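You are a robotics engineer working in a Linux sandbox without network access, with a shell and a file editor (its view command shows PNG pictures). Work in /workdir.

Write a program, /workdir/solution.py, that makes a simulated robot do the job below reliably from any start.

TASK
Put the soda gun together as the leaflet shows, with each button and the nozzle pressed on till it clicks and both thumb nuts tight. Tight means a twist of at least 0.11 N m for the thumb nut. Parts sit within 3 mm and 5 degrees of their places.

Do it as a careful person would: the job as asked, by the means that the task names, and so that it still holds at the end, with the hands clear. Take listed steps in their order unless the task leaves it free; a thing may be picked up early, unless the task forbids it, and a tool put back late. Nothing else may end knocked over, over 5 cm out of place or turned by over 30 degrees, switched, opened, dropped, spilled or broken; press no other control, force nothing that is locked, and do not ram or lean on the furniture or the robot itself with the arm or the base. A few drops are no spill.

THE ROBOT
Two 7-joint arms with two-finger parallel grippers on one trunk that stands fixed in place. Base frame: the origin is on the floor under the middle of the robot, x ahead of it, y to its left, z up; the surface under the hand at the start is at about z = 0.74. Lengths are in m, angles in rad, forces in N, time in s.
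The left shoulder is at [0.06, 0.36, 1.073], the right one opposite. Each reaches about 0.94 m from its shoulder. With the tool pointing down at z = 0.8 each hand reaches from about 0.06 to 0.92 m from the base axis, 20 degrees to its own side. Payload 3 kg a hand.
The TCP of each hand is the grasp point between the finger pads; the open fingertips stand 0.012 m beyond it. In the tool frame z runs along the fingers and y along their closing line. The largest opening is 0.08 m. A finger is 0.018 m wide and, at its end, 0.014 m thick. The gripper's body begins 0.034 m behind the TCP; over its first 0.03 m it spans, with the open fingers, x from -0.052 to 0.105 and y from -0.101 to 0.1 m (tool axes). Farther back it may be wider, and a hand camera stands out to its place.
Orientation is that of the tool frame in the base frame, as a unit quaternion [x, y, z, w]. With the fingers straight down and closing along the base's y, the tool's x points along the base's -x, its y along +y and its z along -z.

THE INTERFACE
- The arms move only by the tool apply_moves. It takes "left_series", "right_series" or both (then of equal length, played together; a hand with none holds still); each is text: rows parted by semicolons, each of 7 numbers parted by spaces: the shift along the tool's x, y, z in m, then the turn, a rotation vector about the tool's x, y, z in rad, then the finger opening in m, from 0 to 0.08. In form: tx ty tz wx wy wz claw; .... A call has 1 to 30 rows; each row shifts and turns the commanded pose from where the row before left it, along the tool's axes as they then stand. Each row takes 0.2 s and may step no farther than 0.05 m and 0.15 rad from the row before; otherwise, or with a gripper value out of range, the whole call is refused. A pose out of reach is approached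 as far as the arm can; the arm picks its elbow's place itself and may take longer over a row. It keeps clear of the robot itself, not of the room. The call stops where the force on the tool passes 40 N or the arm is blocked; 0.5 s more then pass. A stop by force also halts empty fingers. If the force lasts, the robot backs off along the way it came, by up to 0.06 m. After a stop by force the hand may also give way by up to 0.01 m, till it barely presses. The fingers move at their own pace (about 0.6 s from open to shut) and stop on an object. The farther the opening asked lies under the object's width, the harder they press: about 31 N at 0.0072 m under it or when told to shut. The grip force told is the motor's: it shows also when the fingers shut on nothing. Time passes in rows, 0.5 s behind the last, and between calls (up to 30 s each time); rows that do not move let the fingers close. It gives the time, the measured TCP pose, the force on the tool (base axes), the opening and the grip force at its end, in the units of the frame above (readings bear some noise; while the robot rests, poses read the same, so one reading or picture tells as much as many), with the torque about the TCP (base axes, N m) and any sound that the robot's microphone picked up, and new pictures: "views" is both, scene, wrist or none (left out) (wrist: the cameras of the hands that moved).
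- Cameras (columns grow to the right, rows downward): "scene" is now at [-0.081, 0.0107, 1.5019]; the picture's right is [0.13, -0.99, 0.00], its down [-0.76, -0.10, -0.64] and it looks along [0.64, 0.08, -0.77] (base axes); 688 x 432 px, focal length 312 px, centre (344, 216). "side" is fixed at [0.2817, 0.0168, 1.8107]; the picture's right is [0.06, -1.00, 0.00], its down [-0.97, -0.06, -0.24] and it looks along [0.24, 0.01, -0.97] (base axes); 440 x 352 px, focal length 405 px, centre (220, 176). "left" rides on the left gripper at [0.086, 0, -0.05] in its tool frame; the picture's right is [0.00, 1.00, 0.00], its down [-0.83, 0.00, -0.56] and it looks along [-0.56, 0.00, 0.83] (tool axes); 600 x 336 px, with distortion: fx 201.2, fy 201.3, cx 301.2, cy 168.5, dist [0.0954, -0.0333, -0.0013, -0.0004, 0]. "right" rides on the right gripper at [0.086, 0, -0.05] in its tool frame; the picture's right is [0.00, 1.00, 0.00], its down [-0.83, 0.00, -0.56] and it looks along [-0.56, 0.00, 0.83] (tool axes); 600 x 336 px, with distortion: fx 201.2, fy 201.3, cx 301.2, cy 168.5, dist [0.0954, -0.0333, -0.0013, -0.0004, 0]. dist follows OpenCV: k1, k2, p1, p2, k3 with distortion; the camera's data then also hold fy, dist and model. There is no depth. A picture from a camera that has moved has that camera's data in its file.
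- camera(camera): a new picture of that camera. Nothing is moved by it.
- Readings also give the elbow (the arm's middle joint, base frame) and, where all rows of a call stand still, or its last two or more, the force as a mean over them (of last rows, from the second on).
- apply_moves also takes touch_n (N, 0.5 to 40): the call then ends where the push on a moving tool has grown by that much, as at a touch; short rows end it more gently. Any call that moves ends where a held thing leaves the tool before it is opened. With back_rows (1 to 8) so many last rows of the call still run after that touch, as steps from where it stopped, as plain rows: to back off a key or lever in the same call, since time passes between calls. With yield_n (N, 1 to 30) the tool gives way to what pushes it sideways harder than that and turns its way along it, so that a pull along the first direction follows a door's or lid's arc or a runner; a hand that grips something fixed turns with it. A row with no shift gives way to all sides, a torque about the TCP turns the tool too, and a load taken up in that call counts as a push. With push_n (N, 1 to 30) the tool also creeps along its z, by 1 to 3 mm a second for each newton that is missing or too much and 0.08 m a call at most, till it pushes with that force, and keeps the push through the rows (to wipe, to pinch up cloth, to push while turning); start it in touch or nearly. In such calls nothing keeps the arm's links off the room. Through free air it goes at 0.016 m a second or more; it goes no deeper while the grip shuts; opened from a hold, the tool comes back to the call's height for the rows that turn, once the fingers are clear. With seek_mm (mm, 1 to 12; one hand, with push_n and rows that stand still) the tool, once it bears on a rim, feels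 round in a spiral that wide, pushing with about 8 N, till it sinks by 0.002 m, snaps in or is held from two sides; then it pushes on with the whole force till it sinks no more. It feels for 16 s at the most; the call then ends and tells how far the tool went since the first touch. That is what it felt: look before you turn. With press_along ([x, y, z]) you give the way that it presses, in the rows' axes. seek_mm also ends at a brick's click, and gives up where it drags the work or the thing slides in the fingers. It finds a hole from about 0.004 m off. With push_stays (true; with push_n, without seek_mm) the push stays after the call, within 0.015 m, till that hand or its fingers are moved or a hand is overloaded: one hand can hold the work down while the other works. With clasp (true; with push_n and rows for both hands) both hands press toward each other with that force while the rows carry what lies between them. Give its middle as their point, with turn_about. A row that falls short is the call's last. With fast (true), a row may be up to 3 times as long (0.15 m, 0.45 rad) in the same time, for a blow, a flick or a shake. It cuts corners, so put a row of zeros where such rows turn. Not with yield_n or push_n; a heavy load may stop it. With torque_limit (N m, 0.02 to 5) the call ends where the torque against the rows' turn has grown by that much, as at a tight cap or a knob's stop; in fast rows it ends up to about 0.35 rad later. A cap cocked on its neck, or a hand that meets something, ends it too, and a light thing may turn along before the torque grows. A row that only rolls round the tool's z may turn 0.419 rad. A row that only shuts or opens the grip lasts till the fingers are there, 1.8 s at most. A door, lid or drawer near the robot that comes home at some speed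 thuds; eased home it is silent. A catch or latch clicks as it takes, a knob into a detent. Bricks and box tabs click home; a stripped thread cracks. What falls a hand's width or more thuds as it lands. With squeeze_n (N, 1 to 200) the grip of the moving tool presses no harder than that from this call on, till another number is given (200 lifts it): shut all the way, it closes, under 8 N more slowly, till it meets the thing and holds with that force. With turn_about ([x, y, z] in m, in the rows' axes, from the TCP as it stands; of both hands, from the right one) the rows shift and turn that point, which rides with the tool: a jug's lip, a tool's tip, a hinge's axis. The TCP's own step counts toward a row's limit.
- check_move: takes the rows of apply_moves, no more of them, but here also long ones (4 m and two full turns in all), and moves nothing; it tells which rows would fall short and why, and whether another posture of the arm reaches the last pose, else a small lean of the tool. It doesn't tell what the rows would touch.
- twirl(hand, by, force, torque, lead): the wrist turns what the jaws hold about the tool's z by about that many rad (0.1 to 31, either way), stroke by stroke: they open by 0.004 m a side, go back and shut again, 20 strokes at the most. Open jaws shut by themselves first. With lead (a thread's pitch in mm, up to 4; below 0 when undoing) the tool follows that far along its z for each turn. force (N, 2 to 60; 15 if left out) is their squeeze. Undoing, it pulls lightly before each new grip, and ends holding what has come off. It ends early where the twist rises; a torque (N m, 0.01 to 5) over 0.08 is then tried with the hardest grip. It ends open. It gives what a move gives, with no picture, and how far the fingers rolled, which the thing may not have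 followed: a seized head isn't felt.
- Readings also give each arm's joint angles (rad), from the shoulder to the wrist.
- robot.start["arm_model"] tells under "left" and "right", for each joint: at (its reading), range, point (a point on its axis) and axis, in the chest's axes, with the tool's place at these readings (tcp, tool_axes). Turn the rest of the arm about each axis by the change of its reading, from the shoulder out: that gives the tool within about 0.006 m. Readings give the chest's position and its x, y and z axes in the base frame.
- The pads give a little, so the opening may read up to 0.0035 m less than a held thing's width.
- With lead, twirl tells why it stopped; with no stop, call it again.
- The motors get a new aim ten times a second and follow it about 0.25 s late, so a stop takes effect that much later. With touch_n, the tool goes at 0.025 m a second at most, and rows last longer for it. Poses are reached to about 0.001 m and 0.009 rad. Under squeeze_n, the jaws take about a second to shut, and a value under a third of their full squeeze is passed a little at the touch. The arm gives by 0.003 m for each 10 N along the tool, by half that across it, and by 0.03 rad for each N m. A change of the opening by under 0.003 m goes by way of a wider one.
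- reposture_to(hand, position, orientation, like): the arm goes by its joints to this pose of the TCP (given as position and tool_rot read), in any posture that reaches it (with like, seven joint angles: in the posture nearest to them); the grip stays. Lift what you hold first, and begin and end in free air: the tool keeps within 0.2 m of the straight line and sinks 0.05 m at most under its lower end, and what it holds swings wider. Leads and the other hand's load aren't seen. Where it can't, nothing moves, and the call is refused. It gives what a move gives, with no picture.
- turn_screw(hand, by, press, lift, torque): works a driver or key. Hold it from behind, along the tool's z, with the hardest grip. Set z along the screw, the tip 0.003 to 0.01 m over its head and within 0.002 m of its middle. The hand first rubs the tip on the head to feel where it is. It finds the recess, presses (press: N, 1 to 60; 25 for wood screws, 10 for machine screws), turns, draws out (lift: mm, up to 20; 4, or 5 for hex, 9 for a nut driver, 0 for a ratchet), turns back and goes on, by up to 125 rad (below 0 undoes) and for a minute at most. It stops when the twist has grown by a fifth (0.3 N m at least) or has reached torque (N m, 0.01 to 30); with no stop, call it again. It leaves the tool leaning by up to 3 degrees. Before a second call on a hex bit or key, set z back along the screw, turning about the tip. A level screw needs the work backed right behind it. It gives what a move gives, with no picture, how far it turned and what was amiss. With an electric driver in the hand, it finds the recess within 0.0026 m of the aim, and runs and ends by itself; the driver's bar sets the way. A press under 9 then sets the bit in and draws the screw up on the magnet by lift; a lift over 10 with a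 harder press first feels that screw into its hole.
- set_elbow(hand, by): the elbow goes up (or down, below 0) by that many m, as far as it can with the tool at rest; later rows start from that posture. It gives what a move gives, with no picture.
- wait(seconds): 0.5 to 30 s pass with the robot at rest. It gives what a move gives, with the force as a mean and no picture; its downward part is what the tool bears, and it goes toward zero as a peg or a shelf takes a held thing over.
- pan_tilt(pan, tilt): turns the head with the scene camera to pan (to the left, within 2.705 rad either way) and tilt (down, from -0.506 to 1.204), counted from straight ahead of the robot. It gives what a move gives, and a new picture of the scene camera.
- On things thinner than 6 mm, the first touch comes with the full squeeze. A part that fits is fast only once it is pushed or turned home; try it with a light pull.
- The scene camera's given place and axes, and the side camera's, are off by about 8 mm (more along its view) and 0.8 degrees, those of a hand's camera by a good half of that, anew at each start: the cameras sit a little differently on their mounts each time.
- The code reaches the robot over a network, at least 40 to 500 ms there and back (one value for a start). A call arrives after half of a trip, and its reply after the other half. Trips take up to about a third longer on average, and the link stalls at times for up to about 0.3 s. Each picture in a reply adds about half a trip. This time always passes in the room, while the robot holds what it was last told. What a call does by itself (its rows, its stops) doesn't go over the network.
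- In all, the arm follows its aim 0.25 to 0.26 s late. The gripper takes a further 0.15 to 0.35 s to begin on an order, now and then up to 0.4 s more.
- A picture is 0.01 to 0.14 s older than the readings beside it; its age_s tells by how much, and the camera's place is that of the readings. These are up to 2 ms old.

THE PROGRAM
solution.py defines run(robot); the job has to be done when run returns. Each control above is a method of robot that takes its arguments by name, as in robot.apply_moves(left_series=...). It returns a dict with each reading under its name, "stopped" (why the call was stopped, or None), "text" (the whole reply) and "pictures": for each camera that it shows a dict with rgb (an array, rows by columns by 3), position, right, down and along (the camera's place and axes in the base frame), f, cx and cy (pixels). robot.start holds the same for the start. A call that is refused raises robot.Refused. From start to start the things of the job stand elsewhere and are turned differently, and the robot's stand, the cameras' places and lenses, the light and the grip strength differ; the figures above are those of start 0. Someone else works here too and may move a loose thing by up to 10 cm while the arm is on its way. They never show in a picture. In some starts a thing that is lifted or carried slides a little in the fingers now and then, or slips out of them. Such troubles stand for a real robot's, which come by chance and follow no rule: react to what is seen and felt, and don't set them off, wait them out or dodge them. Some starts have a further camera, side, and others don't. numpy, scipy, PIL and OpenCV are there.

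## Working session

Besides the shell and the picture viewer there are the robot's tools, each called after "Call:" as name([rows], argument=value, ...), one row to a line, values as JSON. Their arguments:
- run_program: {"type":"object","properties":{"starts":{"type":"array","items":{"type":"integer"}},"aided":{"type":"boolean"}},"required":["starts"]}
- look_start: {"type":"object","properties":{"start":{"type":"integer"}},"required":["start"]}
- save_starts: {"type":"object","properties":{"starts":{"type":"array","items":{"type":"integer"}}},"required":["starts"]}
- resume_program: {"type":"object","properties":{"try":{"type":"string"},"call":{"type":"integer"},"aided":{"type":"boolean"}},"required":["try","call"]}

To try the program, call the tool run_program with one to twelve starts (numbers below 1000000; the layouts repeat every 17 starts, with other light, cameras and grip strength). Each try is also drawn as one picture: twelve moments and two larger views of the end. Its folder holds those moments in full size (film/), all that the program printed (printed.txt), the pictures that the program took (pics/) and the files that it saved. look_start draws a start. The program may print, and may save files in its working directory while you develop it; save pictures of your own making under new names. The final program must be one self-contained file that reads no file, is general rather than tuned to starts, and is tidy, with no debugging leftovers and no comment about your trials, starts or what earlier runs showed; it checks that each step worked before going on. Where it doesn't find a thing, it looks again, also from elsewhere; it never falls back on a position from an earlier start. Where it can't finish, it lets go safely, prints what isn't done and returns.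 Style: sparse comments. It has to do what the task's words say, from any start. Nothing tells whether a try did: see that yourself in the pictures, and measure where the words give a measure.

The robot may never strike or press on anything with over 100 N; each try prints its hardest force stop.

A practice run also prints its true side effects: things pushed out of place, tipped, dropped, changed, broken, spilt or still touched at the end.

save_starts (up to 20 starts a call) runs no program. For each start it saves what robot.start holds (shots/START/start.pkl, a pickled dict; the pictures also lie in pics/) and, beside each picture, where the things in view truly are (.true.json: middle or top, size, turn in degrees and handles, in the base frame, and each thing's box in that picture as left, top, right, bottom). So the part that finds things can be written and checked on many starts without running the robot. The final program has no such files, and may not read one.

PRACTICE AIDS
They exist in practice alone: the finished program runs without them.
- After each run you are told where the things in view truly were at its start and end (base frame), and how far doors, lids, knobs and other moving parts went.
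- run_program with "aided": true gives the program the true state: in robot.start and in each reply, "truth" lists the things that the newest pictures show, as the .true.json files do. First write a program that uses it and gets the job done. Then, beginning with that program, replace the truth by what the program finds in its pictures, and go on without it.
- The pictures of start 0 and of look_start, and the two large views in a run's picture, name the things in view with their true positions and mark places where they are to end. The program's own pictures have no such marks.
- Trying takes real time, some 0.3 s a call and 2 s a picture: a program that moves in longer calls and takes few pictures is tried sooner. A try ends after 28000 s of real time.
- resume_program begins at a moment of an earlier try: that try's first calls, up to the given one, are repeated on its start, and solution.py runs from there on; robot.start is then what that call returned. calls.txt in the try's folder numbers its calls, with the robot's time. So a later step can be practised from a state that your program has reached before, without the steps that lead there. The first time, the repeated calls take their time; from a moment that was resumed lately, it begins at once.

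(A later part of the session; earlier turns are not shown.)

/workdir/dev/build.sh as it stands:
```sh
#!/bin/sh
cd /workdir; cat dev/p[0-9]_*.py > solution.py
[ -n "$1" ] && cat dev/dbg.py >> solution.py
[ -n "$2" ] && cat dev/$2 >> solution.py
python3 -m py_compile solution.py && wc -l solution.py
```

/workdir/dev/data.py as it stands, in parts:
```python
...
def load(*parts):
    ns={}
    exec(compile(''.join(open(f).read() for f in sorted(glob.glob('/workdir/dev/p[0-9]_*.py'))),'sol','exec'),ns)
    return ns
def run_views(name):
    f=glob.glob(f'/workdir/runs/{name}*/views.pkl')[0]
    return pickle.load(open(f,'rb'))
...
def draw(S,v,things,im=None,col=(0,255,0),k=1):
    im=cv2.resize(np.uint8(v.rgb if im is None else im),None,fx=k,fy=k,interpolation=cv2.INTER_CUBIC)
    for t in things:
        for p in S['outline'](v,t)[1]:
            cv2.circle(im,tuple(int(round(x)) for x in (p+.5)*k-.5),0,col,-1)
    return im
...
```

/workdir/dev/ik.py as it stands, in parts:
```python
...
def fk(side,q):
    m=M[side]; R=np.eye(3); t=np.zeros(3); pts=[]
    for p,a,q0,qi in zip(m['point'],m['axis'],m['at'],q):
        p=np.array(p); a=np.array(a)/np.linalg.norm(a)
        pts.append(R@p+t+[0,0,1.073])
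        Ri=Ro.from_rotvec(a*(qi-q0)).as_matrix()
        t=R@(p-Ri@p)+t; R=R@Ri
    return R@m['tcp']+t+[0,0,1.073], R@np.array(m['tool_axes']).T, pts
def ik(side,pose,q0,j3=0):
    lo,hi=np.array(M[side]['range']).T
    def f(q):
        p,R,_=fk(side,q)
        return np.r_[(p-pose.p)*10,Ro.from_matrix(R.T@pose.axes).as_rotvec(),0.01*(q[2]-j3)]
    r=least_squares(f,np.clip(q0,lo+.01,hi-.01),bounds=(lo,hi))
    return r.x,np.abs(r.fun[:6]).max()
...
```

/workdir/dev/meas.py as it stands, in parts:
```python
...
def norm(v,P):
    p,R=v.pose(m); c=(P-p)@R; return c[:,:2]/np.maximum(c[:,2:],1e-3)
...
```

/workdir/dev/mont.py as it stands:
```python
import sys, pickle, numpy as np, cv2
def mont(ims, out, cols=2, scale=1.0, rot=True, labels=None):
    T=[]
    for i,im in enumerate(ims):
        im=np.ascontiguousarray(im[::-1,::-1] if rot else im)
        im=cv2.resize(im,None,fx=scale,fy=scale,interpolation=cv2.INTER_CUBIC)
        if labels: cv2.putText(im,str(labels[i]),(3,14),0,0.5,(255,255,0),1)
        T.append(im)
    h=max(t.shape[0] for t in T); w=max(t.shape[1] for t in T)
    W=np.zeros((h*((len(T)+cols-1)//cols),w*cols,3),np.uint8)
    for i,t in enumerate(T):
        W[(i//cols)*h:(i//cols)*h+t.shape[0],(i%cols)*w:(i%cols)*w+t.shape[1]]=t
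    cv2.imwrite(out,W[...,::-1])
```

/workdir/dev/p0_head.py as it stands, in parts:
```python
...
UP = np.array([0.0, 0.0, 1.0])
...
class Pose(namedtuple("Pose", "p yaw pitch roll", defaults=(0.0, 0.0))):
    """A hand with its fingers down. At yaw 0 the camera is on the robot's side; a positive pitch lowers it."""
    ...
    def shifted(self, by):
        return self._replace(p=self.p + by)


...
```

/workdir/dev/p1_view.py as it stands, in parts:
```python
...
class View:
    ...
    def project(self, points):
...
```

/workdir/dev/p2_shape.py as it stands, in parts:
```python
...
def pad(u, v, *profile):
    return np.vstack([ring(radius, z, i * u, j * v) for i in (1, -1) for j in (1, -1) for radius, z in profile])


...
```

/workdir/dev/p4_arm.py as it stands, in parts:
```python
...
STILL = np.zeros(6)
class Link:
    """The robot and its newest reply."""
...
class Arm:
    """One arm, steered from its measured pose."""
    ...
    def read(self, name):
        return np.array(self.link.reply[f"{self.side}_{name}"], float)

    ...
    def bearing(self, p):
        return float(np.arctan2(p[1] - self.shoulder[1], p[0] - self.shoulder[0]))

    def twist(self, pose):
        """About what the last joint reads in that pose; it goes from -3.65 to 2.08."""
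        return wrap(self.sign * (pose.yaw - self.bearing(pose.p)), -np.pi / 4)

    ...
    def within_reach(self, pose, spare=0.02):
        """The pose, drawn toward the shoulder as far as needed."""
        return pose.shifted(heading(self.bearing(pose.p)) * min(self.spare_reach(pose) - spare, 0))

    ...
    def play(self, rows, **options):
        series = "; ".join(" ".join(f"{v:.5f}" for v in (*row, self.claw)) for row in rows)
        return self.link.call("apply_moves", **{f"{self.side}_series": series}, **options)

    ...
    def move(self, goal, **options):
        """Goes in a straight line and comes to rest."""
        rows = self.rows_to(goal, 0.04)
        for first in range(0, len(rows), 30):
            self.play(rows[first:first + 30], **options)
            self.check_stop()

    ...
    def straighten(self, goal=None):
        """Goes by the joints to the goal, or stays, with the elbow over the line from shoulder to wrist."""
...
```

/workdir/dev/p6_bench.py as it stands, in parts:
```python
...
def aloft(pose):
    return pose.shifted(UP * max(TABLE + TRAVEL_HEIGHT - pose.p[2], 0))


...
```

```bash
cd /workdir
cat > dev/drops.py <<'E'
import glob,re,sys,numpy as np
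for f in sorted(glob.glob(f'/workdir/runs/{sys.argv[1]}*/log.txt')):
    L=open(f).read().split('\n'); print('==',f.split('/')[-2]); cur=None; n=0; out=''
    for l in L:
        if l.startswith('#'): n=int(l.split()[0][1:])
        if l.startswith('<< learn'): gun=eval(l[l.index('['):l.index(']')+1])
        uv=lambda p: f"({p[1]-gun[1]:.0f},{gun[0]-p[0]:.0f},{p[2]:.0f})"
        vec=lambda l: eval(l[l.index('['):l.index(']')+1])
        if l.startswith('DROP'): cur=l[5:l.index(' d ')]; out+=f'\n{cur} #{n}:'; key=cur.split()[-1]
        elif not cur: continue
        elif l.startswith('   truth') and key in l.replace('nozzle rest','') and (key!='plate' or 'plate' in l):
            p=np.array(vec(l))*1000-[0,0,740]; out+=f" T{uv(p)}{float(l.split('tilt')[1].split()[0]):.0f}"
        elif l.startswith('<< search'): out+=f" S{uv(vec(l))}{l.split()[-1]}"
        elif l.startswith('<< sight True'): out+=f" s{uv(vec(l))}{l.split()[-1]}"
        elif l.startswith('<< sight False'): out+=' s-'
        elif l.startswith('<< plan_for'): out+=' P-' if 'None' in l else f" P{l.split('cost')[1].split()[0]}"
        elif l.startswith('>> grasp'): out+=' G'
        elif l.startswith('>> set_down'): out+=' D'
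        elif l.startswith('>> mount'): out+=' M'
        elif l.startswith('!! attempt') and 'test drop' not in l: out+=f' !#{n} '+' '.join(l.split()[-5:])
        elif l.startswith('LOST'): out+=' LOST'; cur=None
        if l.startswith('>> plan_for') and cur and cur not in l: cur=None
    for o in out.split('\n'): print(o[:int(sys.argv[2])] + (' ... '+o[-60:] if len(o)>int(sys.argv[2]) else ''))
E
python3 dev/drops.py 027 330
```

```text
== 027_start17

red #58: T(63,89,8)95 S(61,86,-0)96 P0.45 s(61,86,-0)96 G D
red #94: T(128,-293,8)95 !#158 it is not in sight !#222 it is not in sight !#286 it is not in sight LOST
orange #400: T(-20,1,77)138 S(-26,1,67)96 P- s(-22,4,66)180 P- s(-23,4,71)0 P0.90 s(-17,2,70)96 P- s(-17,1,68)96 P0.71 T(120,76,8)95 s- S(116,80,-0)96 P0.37 s(117,79,-0)96 G !#514 on it as they should P0.37 T(113,74,8)95 s(110,78,-0)96 P0.40 s(109,78,0)96 G !#532 on it as they should P0.40 T(105,73,8)95 s(102,76,-0)96 P0.42 s(10 ...  P0.40 T(105,73,8)95 s(102,76,-0)96 P0.42 s(102,76,-0)96 G D
orange #551: T(-45,565,-592)95 !#615 it is not in sight !#679 it is not in sight !#743 it is not in sight LOST
plate #761: T(5,109,4)180 S(5,110,-0)0 P- s(5,109,-0)0 P0.20 T(-4,155,4)180 s(-3,156,-0)0 P0.22 s(-3,156,-0)0 G M
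plate #813: T(-6,190,4)0 S(-6,191,0)0 P0.20 s(-6,191,0)0 G M T(0,0,119)0
front nut #876: T(67,41,10)0 S(66,42,0)0 P0.74 s(66,42,0)0 G D
front nut #915: T(43,-82,10)180 S(43,-81,0)180 P0.48 s(42,-81,0)180 G D P0.68 T(-19,107,10)180 s(-19,108,0)180 G D P0.17 T(-18,111,10)62 s(-23,109,0)62 P0.46 s(-22,109,-0)62 G D P0.47 T(-21,107,11)90 s(-26,108,-0)90 P0.46 s(-26,108,0)90 G D P0.47 T(-20,106,11)90 s(-25,107,-0)90 P0.47 s(-26,107,-0)90 G D P0.47 T(-19,104,11)90 s(- ... 0.47 s(-26,105,-0)90 G D !#1432 nut it can't be fetched LOST
rear nut #1447: T(-61,12,85)0 S(-61,13,75)0 P0.31 s(-61,13,75)0 G M
nozzle #1540: T(331,-37,16)90 S(331,-36,0)0 P0.08 s(330,-36,0)0 G M
nozzle #1578: T(126,8,16)90 S(126,9,0)0 P0.09 s(126,9,0)0 G M
== 027_start20

blue #122: T(-108,167,8)95 S(-110,166,-0)96 P0.59 s(-110,166,-0)96 G D
blue #163: T(4,120,8)180 S(5,120,0)180 P0.62 s(6,119,-0)180 G D P0.40 T(-20,330,8)95 s(-22,333,-0)96 P0.32 s(-23,333,0)96 G D P0.80 T(-24,333,8)95 s(-20,332,-0)96 G D P0.40 T(-20,334,8)0 s(-19,333,0)0 G M
orange #352: T(-20,56,8)95 S(-16,56,-0)96 P0.77 s(-16,57,-0)96 G D
orange #390: T(102,178,8)95 S(105,179,-0)96 P0.60 s(105,180,-0)96 G D P0.30 T(-24,336,8)0 s(-24,336,-0)0 P0.30 s(-24,336,-0)0 G M
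plate #482: !#486 not reach [0.701 0.065 0.911] !#489 not reach [0.699 0.066 0.916] !#492 not reach [0.698 0.067 0.918] LOST
nozzle #533: T(114,-0,16)90 S(115,-0,0)0 P0.11 s(114,0,0)0 G M
nozzle #572: T(144,-110,16)90 S(145,-110,-0)0 P- s(145,-110,0)0 P0.38 T(144,-103,15)90 s(146,-102,-0)0 P- s(145,-102,-0)0 P0.36 s(145,-102,-0)0 P- s(145,-102,-0)0 P0.38 T(144,-94,15)90 s(145,-94,-0)0 P0.84 s(145,-94,-0)0 G D P0.16 T(-22,184,15)90 s(-21,185,0)0 G M
== 027_start21

green #90: T(13,14,74)95 S(13,11,66)96 P- s(13,12,67)96 P0.21 T(-25,47,8)95 s- S(-26,45,-0)96 P0.86 s(-26,45,-0)96 G !#187 on it as they should P- T(-29,50,8)96 s(-30,48,0)96 P0.87 s(-30,48,0)96 G D
green #211: T(-14,-99,8)95 S(-14,-101,-0)96 P0.86 s(-14,-101,-0)96 G D P0.64 T(85,170,8)95 s(82,172,-0)96 P0.63 s(82,172,-0)96 G D P0.13 T(75,171,8)0 s(76,173,0)0 G M
yellow #388: T(74,28,8)0 S(70,26,0)96 P- s(74,29,0)0 P- s(75,28,0)0 !#426 hand can get at it P- s(74,29,0)0 !#434 hand can get at it P- s(75,28,0)0 !#442 hand can get at it LOST
plate #526: T(10,104,14)9 !#590 it is not in sight !#654 it is not in sight !#718 it is not in sight LOST
rear nut #932: T(-65,67,11)90 S(-65,63,-0)90 P0.52 s(-64,64,-0)62 P0.51 s- !#1024 it is not in sight S(-65,63,0)90 P0.51 s(-64,64,0)62 P0.51 s- !#1140 it is not in sight S(-65,63,0)90 P0.51 s(-64,64,-0)62 P0.51 s(-64,64,0)62 G !#1203 along as the tool got LOST
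nozzle #1223: T(137,5,16)90 S(137,6,0)0 P0.14 s(137,6,-0)0 G M
nozzle #1266: T(122,4,16)90 S(122,5,0)0 P0.14 s(121,5,0)0 G M
== 027_start23

red #63: T(89,-24,8)95 S(86,-22,-0)96 P- s(86,-22,-0)96 !#90 hand can get at it P- s(86,-22,-0)96 !#96 hand can get at it P- s(86,-22,-0)96 P0.43 T(99,-61,8)95 s(99,-64,-0)96 P0.48 s(98,-64,-0)96 G D
red #133: T(225,104,8)0 S(224,104,0)0 P0.17 s(225,104,-0)0 G M
white #268: T(-25,180,8)0 S(-25,180,0)0 P0.17 s(-25,180,0)0 G M
white #307: T(-35,8,74)95 S(564,-339,0)96 P- s- S(226,-164,-0)96 P- s- S(-183,-153,-0)96 P- s- S(-37,11,66)96 P- s(-37,11,67)96 P0.71 T(-38,25,74)180 s(-38,25,66)180 P0.95 s(-38,25,66)180 G D P0.21 T(31,120,8)95 s(33,118,0)96 P0.44 s(33,117,-0)96 G D P0.45 T(25,126,8)95 s(28,123,0)96 P0.45 s(28,123,-0)96 G D P0.45 s(35,117,-0)96 ... 0.44 s(35,118,-0)96 G D !#797 white it can't be fetched LOST
plate #840: T(-66,94,4)180 S(-65,94,-0)0 P- s(-66,95,-0)0 P0.18 T(-76,149,4)180 s(-78,149,-0)0 P0.20 s(-77,149,-0)0 G M
plate #897: T(32,-85,8)174 S(31,-84,-0)0 P- s(31,-85,-0)0 P- T(47,-90,4)180 s(50,-90,-0)0 P- s(49,-89,-0)0 P- T(105,-90,4)180 s(106,-89,-0)0 P- T(161,-100,4)180 s(163,-100,-0)0 P0.32 T(219,-90,4)180 s(218,-89,-0)0 P0.43 s(219,-90,-0)0 G M T(0,1,121)180 !#1002 has slipped in the fingers D P0.21 T(103,194,4)180 s(103,195,-0)0 P0.2 ... 4)180 s(103,195,-0)0 P0.20 s(105,195,-0)0 G M T(-2,1,121)179
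front nut #1057: T(44,-2,85)90 S(41,2,74)90 P- s(41,1,74)90 P0.50 T(46,15,88)135 s(43,16,70)0 P0.80 s(43,16,73)62 P0.87 s(43,16,69)0 P0.85 s(41,13,71)90 P- s(44,16,71)0 P0.82 s(43,16,69)0 G M
front nut #1171: T(112,9,11)90 S(108,11,0)90 P- s(108,11,-0)90 !#1196 hand can get at it P- s(108,11,-0)90 !#1200 hand can get at it P- s(108,11,0)90 !#1204 hand can get at it LOST
rear nut #1223: T(-81,52,10)0 S(-81,52,0)0 P0.48 s(-82,52,-0)0 G D P0.17 T(31,192,10)0 s(30,193,-0)0 G M !#1304 does not turn down tight T(-55,0,85)0 S(-55,-0,75)0 P0.30 s(-56,1,76)0 G M !#1380 does not turn down tight !#1385 is now the measured one LOST
nozzle #1410: T(291,-86,16)90 S(291,-86,0)0 P0.15 s(292,-86,-0)0 G M
nozzle #1449: T(77,-106,16)90 S(77,-106,-0)0 P0.50 s(77,-106,-0)0 G D P0.46 T(33,194,15)90 s(33,194,-0)0 P0.43 s(32,195,-0)0 G D P0.46 s(32,193,-0)0 G M
== 027_start26

red #60: T(33,-2,74)0 S(33,-2,67)0 P0.77 s(33,-2,67)0 G M
red #120: T(47,20,74)0 S(47,20,66)0 P0.38 s(46,20,67)0 G M
orange #314: T(-16,12,75)91 S(-15,8,67)96 P- s(-15,8,67)96 P0.12 T(-29,93,8)95 s- S(-27,94,-0)0 P0.64 s(-31,96,-0)96 P0.86 s(-31,96,0)96 G !#405 along as the tool got P0.85 s(-31,96,0)96 G !#419 on it as they should P0.89 T(-28,91,8)95 s(-31,94,-0)96 P0.73 s(-31,93,-0)96 G D
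orange #438: T(115,399,8)95 S(111,400,-0)96 P- s(117,397,0)96 P- s- !#531 it is not in sight S(117,397,0)96 P- s- !#620 it is not in sight S(115,400,0)0 P- s(117,397,0)96 P- s- !#713 it is not in sight LOST
plate #730: T(27,105,19)167 !#793 it is not in sight !#857 it is not in sight !#922 it is not in sight LOST
rear nut #1135: T(-76,-119,10)65 S(-81,-123,0)62 P0.72 s(-80,-122,-0)62 G !#1167 along as the tool got P0.72 s(-80,-122,0)62 G D P0.28 T(143,135,10)62 s(142,140,0)62 P0.30 s(143,139,0)62 G D P0.11 T(130,135,10)0 s(130,135,0)0 G M
nozzle #1266: T(365,-153,16)90 S(366,-153,0)0 P0.39 s(365,-153,-0)0 G M
nozzle #1305: T(95,-98,16)90 S(95,-100,-0)0 P0.63 s(94,-98,0)0 G D P0.23 T(138,135,16)90 s(138,134,0)0 P0.32 s(138,134,0)0 G D P0.23 T(131,146,15)90 s(131,145,-0)0 P0.23 s(131,145,-0)0 G M
```

```bash
cd /workdir; awk '/^#/{n=substr($1,2)+0} n>=1040 && n<=1130' runs/027_start17/log.txt | grep -v "^#" | cut -c1-190 | head -32; echo; awk '/^#/{n=substr($1,2)+0} n>=440 && n<=540' runs/027_start23/log.txt | grep -E "plan_for .* cost|truth|<< sight" | cut -c1-190 | head -12; echo;  awk '/^#/{n=substr($1,2)+0} n>=476 && n<=490' runs/027_start20/log.txt | cut -c1-200
```

```text
>> plan_for front nut
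<< plan_for front nut cost 0.47 right (0.0, 0.016, 0.0, 0.0, 0.0) take [576.0, 0.0, 16.0] 6.28 put [576.0, 0.0, 16.0] 6.28 direct False
>> sight front nut
   truth thumb nut [0.576, 0.0, 0.751] tilt 90 yaw 179.0
<< sight True [574.8, -5.0, -0.0] yaw -90 tilt 90
>> plan_for front nut
<< plan_for front nut cost 0.47 left (0.0, 0.016, 0.0, 0.0, 0.0) take [574.8, -5.0, 16.0] 5.93 put [576.0, 0.0, 16.0] 6.28 direct False
>> sight front nut
<< sight True [575.2, -5.6, -0.0] yaw -90 tilt 90
>> approach front nut
<< approach front nut True
>> grasp front nut
>> set_down
>> plan_for front nut
<< plan_for front nut cost 0.47 right (0.0, 0.016, 0.0, 0.0, 0.0) take [576.0, 0.0, 16.0] 6.28 put [576.0, 0.0, 16.0] 6.28 direct False
>> sight front nut
   truth thumb nut [0.578, 0.001, 0.751] tilt 90 yaw -179.0
<< sight True [577.1, -3.7, -0.0] yaw -89 tilt 90
>> plan_for front nut
<< plan_for front nut cost 0.47 right (0.0, 0.016, 0.0, 0.0, 0.0) take [577.1, -3.7, 16.0] 6.66 put [576.0, 0.0, 16.0] 6.28 direct False
>> sight front nut
<< sight True [577.2, -3.9, -0.0] yaw -89 tilt 90
>> approach front nut
<< approach front nut True
>> grasp front nut
>> set_down
>> plan_for front nut
<< plan_for front nut cost 0.47 right (0.0, 0.016, 0.0, 0.0, 0.0) take [576.0, 0.0, 16.0] 6.28 put [576.0, 0.0, 16.0] 6.28 direct False
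>> sight front nut
   truth thumb nut [0.573, -0.001, 0.751] tilt 90 yaw -179.0
<< sight True [572.1, -6.1, 0.0] yaw -89 tilt 90
>> plan_for front nut

<< sight True [622.0, -67.5, 66.6] yaw -152 tilt 96
<< plan_for white cost 0.71 left (0.0, 0.0167, -0.85, 0.0, 1.35) take [559.6, -58.9, 83.3] 3.63 put [509.6, -0.4, 16.7] 6.46 direct False
   truth white button [0.608, -0.068, 0.814] tilt 180 yaw 170.0
<< sight True [608.1, -68.1, 66.1] yaw 0 tilt 180
<< plan_for white cost 0.95 left (0.0, 0.0168, 0.5, 0.0, -1.35) take [605.7, -68.5, 82.9] 0.18 put [509.6, -2.9, 16.8] 4.01 direct False
<< sight True [608.6, -68.0, 66.1] yaw 2 tilt 180
<< plan_for white cost 0.21 right (0.0, 0.0165, 0.0, 0.0, 0.0) take [512.0, 0.0, 16.5] 6.63 put [620.2, -30.2, 84.0] 7.07 direct True
   truth white button [0.513, 0.001, 0.748] tilt 95 yaw -30.0
<< sight True [515.0, 2.8, 0.0] yaw 48 tilt 96
<< plan_for white cost 0.44 left (0.0, 0.014, 0.0, 0.0, 0.0) take [515.0, 2.8, 14.0] 5.55 put [512.0, 0.0, 14.0] 5.59 direct False
<< sight True [516.0, 3.2, -0.0] yaw 47 tilt 96
<< plan_for white cost 0.45 left (0.0, 0.014, 0.0, 0.0, 0.0) take [512.0, 0.0, 14.0] 5.59 put [512.0, 0.0, 14.0] 5.59 direct False

#476 t1000 l apply 3 {'touch_n': 8} p[539.6, -6.0, 44.3] F[-0.3, -0.3, -0.4] w79.6 g0 m0.0 j-0.0 e0.21  
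#477 t1001 l apply 1 {'views': 'wrist'} p[539.6, -6.0, 44.5] F[0.1, 0.1, -0.2] w79.6 g0 m-0.02 j-0.0 e0.21  
<< approach plate True
>> grasp plate
#478 t1004 l apply 2 {'touch_n': 8} p[540.1, -5.7, 14.5] F[-0.2, 0.3, -0.3] w79.6 g0 m-0.02 j-0.0 e0.20  
#479 t1006 l apply 3 {'squeeze_n': 200} p[540.0, -5.6, 14.4] F[-0.3, -0.1, 0.2] w57.6 g32 m-0.04 j-0.0 e0.20  
>> mount_plate
#480 t1007 l apply 5  p[540.0, -6.4, 139.4] F[-0.3, -0.6, -0.9] w57.6 g32 m0.0 j0.0 e0.24  
#481 t1009 l apply 5  p[678.3, 8.8, 141.1] F[-1.1, 0.8, -1.3] w57.6 g32 m-0.01 j-0.0 e0.22  
#482 t1012 l apply 8  p[793.4, 22.3, 140.2] F[-0.5, -0.4, -0.9] w79.5 g0 m0.01 j0.0 e0.22  
DROP plate d 0.067 way [0.99 0.1  0.  ]
!! mount_plate test drop
!! attempt plate test drop
#483 t1015 l apply 3  p[793.4, 22.2, 140.2] F[-0.3, 0.2, 0.5] w0.2 g25 m-0.02 j0.0 e0.22  
>> search plate
#484 t1016 l apply 4  p[782.0, 27.7, 144.5] F[1.0, 0.4, -0.4] w0.2 g25 m0.03 j0.0 e0.22  
#485 t1017 l apply 4  p[781.1, 27.9, 145.5] F[-0.5, 0.3, -0.4] w0.2 g25 m0.01 j0.0 e0.22  
#486 t1018 l apply 4  p[781.2, 28.0, 145.6] F[0.4, -0.6, -0.4] w0.2 g26 m0.02 j0.0 e0.22  
!! search the left arm does not reach [0.701 0.065 0.911]
!! attempt plate the left arm does not reach [0.701 0.065 0.911]
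>> search plate
#487 t1019 l apply 4  p[780.1, 28.1, 146.5] F[-1.0, -0.6, 1.2] w0.2 g25 m0.02 j0.0 e0.22  
#488 t1020 l apply 4  p[780.1, 28.1, 146.6] F[0.5, -0.7, 1.1] w0.2 g26 m0.0 j0.0 e0.22  
#489 t1022 l apply 4  p[779.4, 29.4, 147.3] F[0.5, 0.2, -0.3] w0.2 g25 m-0.04 j0.0 e0.22  
!! search the left arm does not reach [0.699 0.066 0.916]
!! attempt plate the left arm does not reach [0.699 0.066 0.916]
>> search plate
#490 t1022 l apply 4  p[779.4, 29.3, 147.4] F[0.4, 0.6, -0.3] w0.2 g25 m-0.01 j0.0 e0.22  
```

```bash
cd /workdir; show(){ awk -v a=$2 -v b=$3 '/^#/{n=substr($1,2)+0} n>=a && n<=b' runs/027_start$1/log.txt | cut -c1-${4:-175}; echo; }; show 17 508 514; grep -B1 -A0 "^#49[0-9] " /dev/null; show 17 497 506 | grep -E "plan_for|sight T|truth"; show 21 182 187;  show 21 165 180 | grep -E "plan_for|sight T|truth"; show 26 402 405 220; show 26 385 400 | grep -E "plan_for|sight T|truth"; show 26 1165 1167 220; show 26 1150 1162 | grep -E "plan_for|sight T|truth"; show 21 1201 1203 220; show 23 1378 1385 250
```

```text
#508 t958 l apply 2 {'touch_n': 8} p[603.1, 136.0, 43.5] F[0.4, -0.1, -0.9] w32.0 g0 m0.03 j0.2 e0.30  
#509 t959 l apply 1 {'views': 'wrist'} p[603.1, 136.1, 43.5] F[-0.1, -0.2, -0.2] w32.0 g0 m0.01 j0.2 e0.30  
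<< approach orange True
>> grasp orange
#510 t961 l apply 2 {'touch_n': 8} p[601.7, 136.7, 14.3] F[-0.4, -0.6, -0.6] w32.0 g0 m0.0 j0.2 e0.29  
#511 t962 l apply 2 {'touch_n': 8} p[603.5, 136.9, 14.3] F[-0.4, -0.7, 0.5] w32.0 g0 m0.0 j0.2 e0.29  
#512 t964 l apply 3 {'squeeze_n': 200} p[603.5, 136.9, 14.2] F[1.0, 0.8, 0.1] w21.7 g25 m-0.01 j0.2 e0.29  
#513 t965 l apply 3  p[603.5, 137.0, 14.2] F[0.0, 0.4, 0.4] w31.6 g0 m0.03 j0.2 e0.29  
#514 t966 l apply 3  p[603.5, 137.7, 53.4] F[-0.3, 0.1, -0.4] w31.6 g0 m0.0 j0.2 e0.30  
!! grasp the fingers did not close on it as they should
!! attempt orange the fingers did not close on it as they should
>> plan_for orange
<< plan_for orange cost 0.37 left (0.0, 0.014, 0.0, 0.0, 0.0) take [602.7, 136.6, 14.0] 6.19 put [576.0, 0.0, 14.0] 6.28 direct False
>> sight orange

>> plan_for orange
<< plan_for orange cost 0.37 left (0.0, 0.014, 0.0, 0.0, 0.0) take [602.2, 136.5, 14.0] 6.17 put [576.0, 0.0, 14.0] 6.28 direct False
<< sight True [602.7, 136.6, -0.0] yaw -135 tilt 96
#182 t390 r apply 2 {'touch_n': 8} p[685.5, -105.7, 17.7] F[0.4, 0.8, 0.4] w32.1 g0 m0.0 j0.1 e-0.29  
#183 t391 r apply 2 {'touch_n': 8} p[687.6, -106.4, 18.7] F[0.6, 0.1, -0.5] w32.1 g0 m0.0 j0.1 e-0.29  
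#184 t392 r apply 2 {'touch_n': 8} p[686.8, -106.7, 18.8] F[-0.2, -0.2, -0.8] w32.1 g0 m0.01 j0.1 e-0.29  
#185 t394 r apply 3 {'squeeze_n': 200} p[686.8, -106.6, 17.8] F[0.2, 0.8, -0.1] w21.5 g30 m-0.01 j0.1 e-0.28  
#186 t396 r apply 3  p[686.8, -106.6, 17.7] F[0.7, 0.1, -0.4] w31.5 g0 m-0.03 j0.1 e-0.28  
#187 t397 r apply 3  p[684.3, -107.0, 57.8] F[-0.4, 1.1, -0.1] w31.5 g0 m-0.01 j0.2 e-0.29  
!! grasp the fingers did not close on it as they should
!! attempt green the fingers did not close on it as they should
>> plan_for green
<< plan_for green None direct False
>> sight green

>> plan_for green
<< plan_for green cost 0.86 right (0.0, 0.0191, -0.3, 0.0, 0.0) take [685.6, -105.5, 19.1] 3.13 put [560.3, 1.5, 19.1] 7.68 direct False
<< sight True [687.1, -106.0, -0.0] yaw -35 tilt 96
#402 t859 r apply 3  p[638.9, -164.5, 96.0] F[0.0, 0.8, 0.1] w31.9 g0 m-0.01 j0.1 e-0.31  
#403 t862 r apply 3 {'touch_n': 8} p[639.7, -163.6, 47.3] F[-0.3, -0.4, -0.2] w31.9 g0 m-0.02 j0.1 e-0.31  
#404 t863 r apply 1 {'views': 'wrist'} p[639.6, -163.6, 47.2] F[-0.7, 0.2, 0.1] w31.9 g0 m0.0 j0.1 e-0.31  
<< approach orange True
>> grasp orange
#405 t865 r apply 2 {'touch_n': 8} p[639.2, -163.8, 18.6] F[0.1, 0.4, -0.2] w31.9 g0 m0.02 j0.1 e-0.30   2 (right hand): the force on the tool changed by as much as was asked
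!! grasp the right arm was stopped: stopped in row 2 (right hand): the force on the tool changed by as much as was asked; the commanded pose now lies on the row's line, as far along as the tool got
!! attempt orange the right arm was stopped: stopped in row 2 (right hand): the force on the tool changed by as much as was asked; the commanded pose now lies on the row's line, as far along as the tool got
>> plan_for orange
<< plan_for orange cost 0.85 right (0.004, 0.0148, 0.1, 0.0, 0.0) take [640.0, -163.1, 14.8] 5.85 put [601.0, 1.8, 14.8] 6.81 direct False
>> sight orange

>> plan_for orange
<< plan_for orange cost 0.64 right (0.004, 0.0173, 0.2, 0.0, 0.0) take [642.2, -158.8, 17.3] 5.83 put [600.3, 1.9, 17.3] 6.98 direct False
<< sight True [636.9, -161.3, -0.0] yaw -154 tilt 96
>> plan_for orange
<< plan_for orange cost 0.86 right (0.004, 0.018, 0.1, -0.2, 0.0) take [639.3, -164.1, 18.0] 5.68 put [601.5, 0.9, 18.0] 6.81 direct False
<< sight True [636.8, -161.6, 0.0] yaw -155 tilt 96
#1165 t2404 r apply 3 {'touch_n': 8} p[852.1, -209.3, 48.6] F[0.5, -0.5, -0.4] w37.9 g0 m0.01 j0.0 e-0.30  
#1166 t2404 r apply 1 {'views': 'wrist'} p[852.1, -209.4, 48.7] F[0.2, -0.7, -0.4] w37.9 g0 m0.01 j0.0 e-0.30  
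<< approach rear nut True
>> grasp rear nut
#1167 t2407 r apply 2 {'touch_n': 8} p[853.4, -208.8, 24.0] F[-0.5, -0.5, 1.9] w37.9 g0 m-0.02 j-0.0 e-0.30   2 (right hand): the force on the tool changed by as much as was asked
!! grasp the right arm was stopped: stopped in row 2 (right hand): the force on the tool changed by as much as was asked; the commanded pose now lies on the row's line, as far along as the tool got
!! attempt rear nut the right arm was stopped: stopped in row 2 (right hand): the force on the tool changed by as much as was asked; the commanded pose now lies on the row's line, as far along as the tool got
>> plan_for rear nut
<< plan_for rear nut cost 0.72 right (0.0, 0.0218, -0.5, 0.0, 0.0) take [852.7, -209.8, 21.8] 9.18 put [598.4, 2.4, 21.8] 7.68 direct False
>> sight rear nut

>> plan_for rear nut
<< plan_for rear nut cost 0.72 right (0.0, 0.0198, -0.5, 0.0, 0.0) take [853.8, -211.2, 19.8] 9.31 put [598.4, 2.4, 19.8] 7.68 direct False
<< sight True [855.0, -210.4, -0.0] yaw -54 tilt 62
#1201 t2646 r apply 2 {'touch_n': 8} p[668.2, -144.3, 44.9] F[-0.3, -0.1, -0.1] w38.0 g0 m0.02 j0.1 e-0.29  
#1202 t2647 r apply 1 {'views': 'wrist'} p[668.3, -144.2, 45.1] F[0.4, -0.6, 0.0] w38.0 g0 m0.01 j0.1 e-0.29  
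<< approach rear nut True
>> grasp rear nut
#1203 t2648 r apply 2 {'touch_n': 8} p[668.0, -144.2, 39.4] F[-0.8, 0.7, 1.4] w38.0 g0 m0.03 j0.1 e-0.29   1 (right hand): the force on the tool changed by as much as was asked
!! grasp the right arm was stopped: stopped in row 1 (right hand): the force on the tool changed by as much as was asked; the commanded pose now lies on the row's line, as far along as the tool got
!! attempt rear nut the right arm was stopped: stopped in row 1 (right hand): the force on the tool changed by as much as was asked; the commanded pose now lies on the row's line, as far along as the tool got
LOST rear nut
>> plan_for nozzle
<< plan_for nozzle cost 0.40 left (0.003, 0.0225, 0.36, 0.0, 0.0) take [775.7, 210.4, 32.1] 4.77 put [732.3, 13.9, 54.0] 4.71 direct True
>> sight nozzle

#1378 t3732 r twirl 1 {'by': 13, 'force': 15, 'torque': 0.125, 'lead': 0.8} p[632.9, -84.9, 98.9] F[0.2, -0.4, -0.4] w32.8 g0 m-0.01 j-0.1 e-0.24 {'fingers rolled': 5.044, 'strokes': 6} the twist at the wrist rose to the torque asked for
#1379 t3802 r twirl 1 {'by': -31, 'force': 15, 'lead': -0.8} p[633.1, -84.9, 101.0] F[-0.6, -0.3, -0.6] w32.8 g0 m0.02 j0.8 e-0.37 {'fingers rolled': -14.504, 'strokes': 8} 
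#1380 t3875 r twirl 1 {'by': -31, 'force': 15, 'lead': -0.8} p[632.7, -85.2, 104.2] F[-0.3, 0.4, -0.4] w32.8 g0 m-0.01 j0.8 e-0.38 {'fingers rolled': -15.708, 'strokes': 6} 
!! mount_nut it does not turn down tight
!! attempt rear nut it does not turn down tight
#1381 t3876 r apply 3  p[632.7, -85.2, 104.2] F[-0.2, 0.3, 0.0] w20.4 g37 m0.02 j0.8 e-0.38  
#1382 t3877 r apply 2 {'touch_n': 5} p[632.7, -85.2, 104.2] F[-1.3, 0.1, -0.6] w20.4 g36 m0.03 j0.8 e-0.38   2 (right hand): the force on the tool changed by as much as was asked
#1383 t3879 r apply 3  p[632.6, -85.2, 104.2] F[0.9, -0.1, -0.2] w38.5 g0 m0.04 j0.8 e-0.38  
#1384 t3880 r apply 3  p[633.8, -85.0, 145.0] F[-0.8, 0.9, 0.0] w38.5 g0 m-0.03 j0.8 e-0.37  
>> search rear nut
#1385 t3884 r repos 1  p[605.5, -65.9, 99.6] F[1.8, 4.3, -2.5] w38.5 g1 m0.08 j0.2 e-0.27  e tool passed its limit at 53 N (the readings are from after the stop)
!! search the right arm was stopped: stopped (right hand): the force on the tool passed its limit at 53 N (the readings are from after the stop); the commanded pose is now the measured one
!! attempt rear nut the right arm was stopped: stopped (right hand): the force on the tool passed its limit at 53 N (the readings are from after the stop); the commanded pose is now the measured one
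LOST rear nut
>> plan_for nozzle
<< plan_for nozzle cost 0.47 left (0.003, 0.0225, 0.36, 0.0, 0.0) take [639.0, 109.6, 32.1] 4.19 put [633.2, 63.5, 54.0] 4.71 direct True
>> sight nozzle
```

```bash
cd /workdir; sed -n 482,487p runs/027_start20/calls.txt | cut -c1-420; cat dev/ik.py | head -50; echo; for f in runs/02[467]*/log.txt; do grep -B1 " repos " $f | grep -v "^--" | paste - - | awk '{ if (match($0,/ j-?[0-9.]+ /)) j=substr($0,RSTART+2,RLENGTH-3); match($0,/ g[0-9]+ /); g=substr($0,RSTART+2,RLENGTH-3); if (j<0) j=-j; split($0,a,"\t"); if (a[2] !~ /, 4[01][0-9]\.[0-9]\]/) print j, (g>3?"held":"free")}'; done | sort | uniq -c
```

```text
482 1012.4 s apply_moves
483 1015.0 s apply_moves
484 1016.4 s apply_moves
485 1017.4 s apply_moves
486 1018.4 s apply_moves
487 1019.4 s apply_moves
from data import *
from scipy.spatial.transform import Rotation as Ro
from scipy.optimize import least_squares
M=pickle.load(open('/workdir/shots/0/start.pkl','rb'))['arm_model']
def fk(side,q):
    m=M[side]; R=np.eye(3); t=np.zeros(3); pts=[]
    for p,a,q0,qi in zip(m['point'],m['axis'],m['at'],q):
        p=np.array(p); a=np.array(a)/np.linalg.norm(a)
        pts.append(R@p+t+[0,0,1.073])
        Ri=Ro.from_rotvec(a*(qi-q0)).as_matrix()
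        t=R@(p-Ri@p)+t; R=R@Ri
    return R@m['tcp']+t+[0,0,1.073], R@np.array(m['tool_axes']).T, pts
def ik(side,pose,q0,j3=0):
    lo,hi=np.array(M[side]['range']).T
    def f(q):
        p,R,_=fk(side,q)
        return np.r_[(p-pose.p)*10,Ro.from_matrix(R.T@pose.axes).as_rotvec(),0.01*(q[2]-j3)]
    r=least_squares(f,np.clip(q0,lo+.01,hi-.01),bounds=(lo,hi))
    return r.x,np.abs(r.fun[:6]).max()
if __name__=='__main__':
    S=load(); globals().update(S)
    arm=Arm(None,'left')
    for pitch in (-0.92,0.52):
      for r in (0.35,0.55,0.72):
        print('pitch',pitch,'r',r)
        for tw in np.arange(-3.1,1.9,0.6):
            p=arm.shoulder*[1,1,0]+heading(-0.5)*r+UP*0.756
            pose=Pose(p,-0.5+tw,pitch)
            q,e=ik('left',pose,[0.5,0.3,0,2,0,1,tw])
            print('  tw %.1f'%tw,q.round(2),'err %.3f'%e,'spare %.3f'%arm.spare_reach(pose))

    160 0 free
      7 0 held
    220 0.0 free
      8 0.0 held
     66 0.1 free
      8 0.1 held
     38 0.2 free
      4 0.2 held
     19 0.3 free
      2 0.3 held
    135 0.4 free
      7 0.4 held
    112 0.5 free
      3 0.5 held
     61 0.6 free
      1 0.6 held
      7 0.7 free
      1 0.8 free
```

```bash
cd /workdir/dev; cat > t38.py <<'E'
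from ik import *
S=load(); globals().update(S)
arm=Arm(None,'right')
for x,y,yaw in ((.633,-.085,0),(.68,-.08,1.2),(.73,-.13,-1),(.55,0,0),(.5,-.2,0),(.78,0,.5)):
    line=''
    pose=Pose(np.array([x,y,.88]),yaw)
    q0,_=ik('right',pose,[arm.bearing(pose.p),.3,0,2,0,1,arm.twist(pose)])
    for j3 in (.4,.5,.6,.7,.8,-.6):
        q,e=ik('right',pose,q0,j3)
        P=np.array([fk('right',q+(q0-q)*s)[0] for s in np.linspace(0,1,11)])-pose.p
        line+=f" j{q[2]:.1f}: dz {P[:,2].min()*1000:.0f} xy {np.linalg.norm(P[:,:2],axis=1).max()*1000:.0f} |"
    print(x,y,yaw,line)
E
python3 t38.py; cat > e17.py <<'E'

def run(robot):
    link = Link(robot)
    arm = Arm(link, "left"); arm.claw = 0.0
    print(arm.read("joint angles"), arm.at, robot.start["arm_model"]["left"]["range"] if "arm_model" in robot.start else '')
    goal = arm.within_reach(aloft(arm.pose).shifted(UP * 0.03), 0.1)
    arm.move(goal); print(link.reply["text"][:300]); print(arm.read("joint angles"), arm.at)
    arm.straighten(goal); print(link.reply["text"][:200]); print(arm.read("joint angles"), arm.at, goal)
    r = arm.play([STILL], views="wrist"); print([(t['name'], t['centre'], t['tilt']) for t in r['truth'] if 'plate' in t['name']])
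E
cd ..; sh dev/build.sh "" e17.py; ls runs/027_start20
```

```text
0.633 -0.085 0  j0.4: dz -6 xy 3 | j0.5: dz -10 xy 4 | j0.6: dz -15 xy 7 | j0.7: dz -22 xy 10 | j0.8: dz -30 xy 15 | j-0.6: dz -15 xy 7 |
0.68 -0.08 1.2  j0.4: dz -7 xy 3 | j0.5: dz -12 xy 5 | j0.6: dz -17 xy 8 | j0.7: dz -25 xy 12 | j0.8: dz -34 xy 18 | j-0.6: dz -17 xy 8 |
0.73 -0.13 -1  j0.4: dz -8 xy 3 | j0.5: dz -12 xy 6 | j0.6: dz -18 xy 9 | j0.7: dz -26 xy 13 | j0.8: dz -34 xy 19 | j-0.6: dz -18 xy 9 |
0.55 0 0  j0.4: dz -5 xy 2 | j0.5: dz -9 xy 4 | j0.6: dz -13 xy 6 | j0.7: dz -19 xy 9 | j0.8: dz -27 xy 13 | j-0.6: dz -13 xy 6 |
0.5 -0.2 0  j0.4: dz -1 xy 1 | j0.5: dz -2 xy 1 | j0.6: dz -3 xy 1 | j0.7: dz -4 xy 2 | j0.8: dz -7 xy 3 | j-0.6: dz -3 xy 1 |
0.78 0 0.5  j0.4: dz -5 xy 3 | j0.5: dz -8 xy 5 | j0.6: dz -11 xy 7 | j0.7: dz -15 xy 10 | j0.8: dz -18 xy 14 | j-0.6: dz -11 xy 7 |
1236 solution.py
calls.txt
film
film.png
log.txt
pics
printed.txt
solution.py
views.pkl
```

Call:
resume_program(try="027_start20", call=483, aided=true)

```text
start 20: the program ran to its end; ended at 1021 s after 3 calls; force stops 0; side effects: none; picture: runs/028_start20/film.png
truly, at the start (base frame, m): button plate middle [0.577, -0.021, 0.744], turned -23.0 degrees; red button middle [0.848, 0.22, 0.748], turned 34.0 degrees; green button middle [0.576, 0.141, 0.748], turned -97.0 degrees; blue button middle [0.692, 0.071, 0.748], turned 176.0 degrees; yellow button middle [0.669, 0.286, 0.748], turned -98.0 degrees; white button middle [0.853, 0.344, 0.748], turned -116.0 degrees; orange button middle [0.733, 0.154, 0.748], turned -53.0 degrees; thumb nut middle [0.683, 0.154, 0.75], turned -160.0 degrees; thumb nut middle [0.614, -0.304, 0.75], turned 64.0 degrees; nozzle middle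 [0.761, 0.242, 0.765], turned -164.0 degrees; nozzle rest middle [0.765, 0.234, 0.747], turned -67.0 degrees; yellow dasher middle [0.673, 0.493, 0.776], turned 90.0 degrees
truly, at the end (base frame, m): button plate middle [0.866, -0.093, 0.748], turned 91.0 degrees; red button middle [0.796, 0.046, 0.816], turned 2.0 degrees; green button middle [0.796, 0.02, 0.816], turned -103.0 degrees; blue button middle [0.796, -0.006, 0.816], turned 17.0 degrees; yellow button middle [0.77, 0.046, 0.816], turned -123.0 degrees; white button middle [0.77, 0.02, 0.816], turned -147.0 degrees; orange button middle [0.77, -0.006, 0.816], turned 49.0 degrees; thumb nut middle [0.683, 0.155, 0.75], turned -160.0 degrees; thumb nut middle [0.614, -0.304, 0.75], turned 64.0 degrees; nozzle middle [0.761, 0.242, 0.765], turned -164.0 degrees; nozzle rest middle [0.765, 0.234, 0.747], turned -67.0 degrees; leaflet middle [1.001, 0.107, 0.873], turned -92.0 degrees
[ 0.421  1.299  0.045  0.461 -0.047  1.381  0.047] [0.7932 0.0222 0.8803] [[-2.86234, 2.86234], [-1.72788, 1.72788], [-2.86234, 2.86234], [0.10472, 3.03687], [-2.86234, 2.86234], [-0.57596, 3.12414], [-3.64774, 2.07694]]
time: 1016.3
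left_position: [0.7813, 0.0282, 0.8853]
left_tool_rot: [0.195, 0.981, 0.0, -0.002]
left_force: [1.3, -0.6, -0.5]
left_moment: [0.04, 0.03, 0.01]
left_gripper_width: 0.0
left_gripper_force: 25.0
left_joint angles: [0.431, 1.491, -0.007, 0.098, 0.007, 1.559, 0.038]
left_elbow: [0.353, 0.2
[ 0.431  1.491 -0.007  0.098  0.007  1.559  0.038] [0.7813 0.0282 0.8853]
time: 1019.6
left_position: [0.7007, 0.0647, 0.9103]
left_tool_rot: [0.198, 0.98, 0.003, 0.001]
left_force: [0.0, 0.2, 0.9]
left_moment: [-0.01, 0.02, 0.01]
left_gripper_width: 0.0
left_gripper_force:
[ 0.855  0.73  -0.534  1.527  0.407  0.998 -0.187] [0.7007 0.0647 0.9103] Pose(p=array([0.70108431, 0.06463955, 0.9103    ]), yaw=np.float64(-0.3944015778876837), pitch=np.float64(0.0011770797956230073), roll=np.float64(-0.004312643881276971))
[('button plate', [0.866, -0.093, 0.748], 174)]
```

```bash
cd /workdir/dev
cat > t39.py <<'E'
from data import *
S=load()
rows=[]
for run,n0,p,k0 in (('027_start21',526,(.732-.104,-.0798+.010),8),('027_start26',730,(.7333-.105,-.1304+.027),8),('027_start17',761,(.6821-.109,.025),8),('027_start17',813,(.6821-.19,.014),8)):
    D=run_views(run); es=[e for e in D['views'] if e['n']>n0]; ims=[]
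    for e in es[k0:k0+8:2] if run!='027_start17' else es[k0:k0+2]:
        v=S['View'](e['pic'],e['width'],D['mounts'][e['side']]); c=v.project(np.array([*p,.75])).astype(int)
        im=np.pad(S['draw'](S,v,[]) if 0 else draw(S,v,[],im=255*(v.rgb/255)**.7,k=2),((300,300),(300,300),(0,0)))
        c=np.clip(c,0,[600,336]); ims.append(im[c[1]*2+150:c[1]*2+450,c[0]*2+150:c[0]*2+450])
    rows+=ims
cv2.imwrite('/workdir/v/a.png',np.vstack([np.hstack(rows[i:i+4]) for i in (0,4,8)])[...,::-1])
E
python3 t39.py
```

```text
(no output)
```

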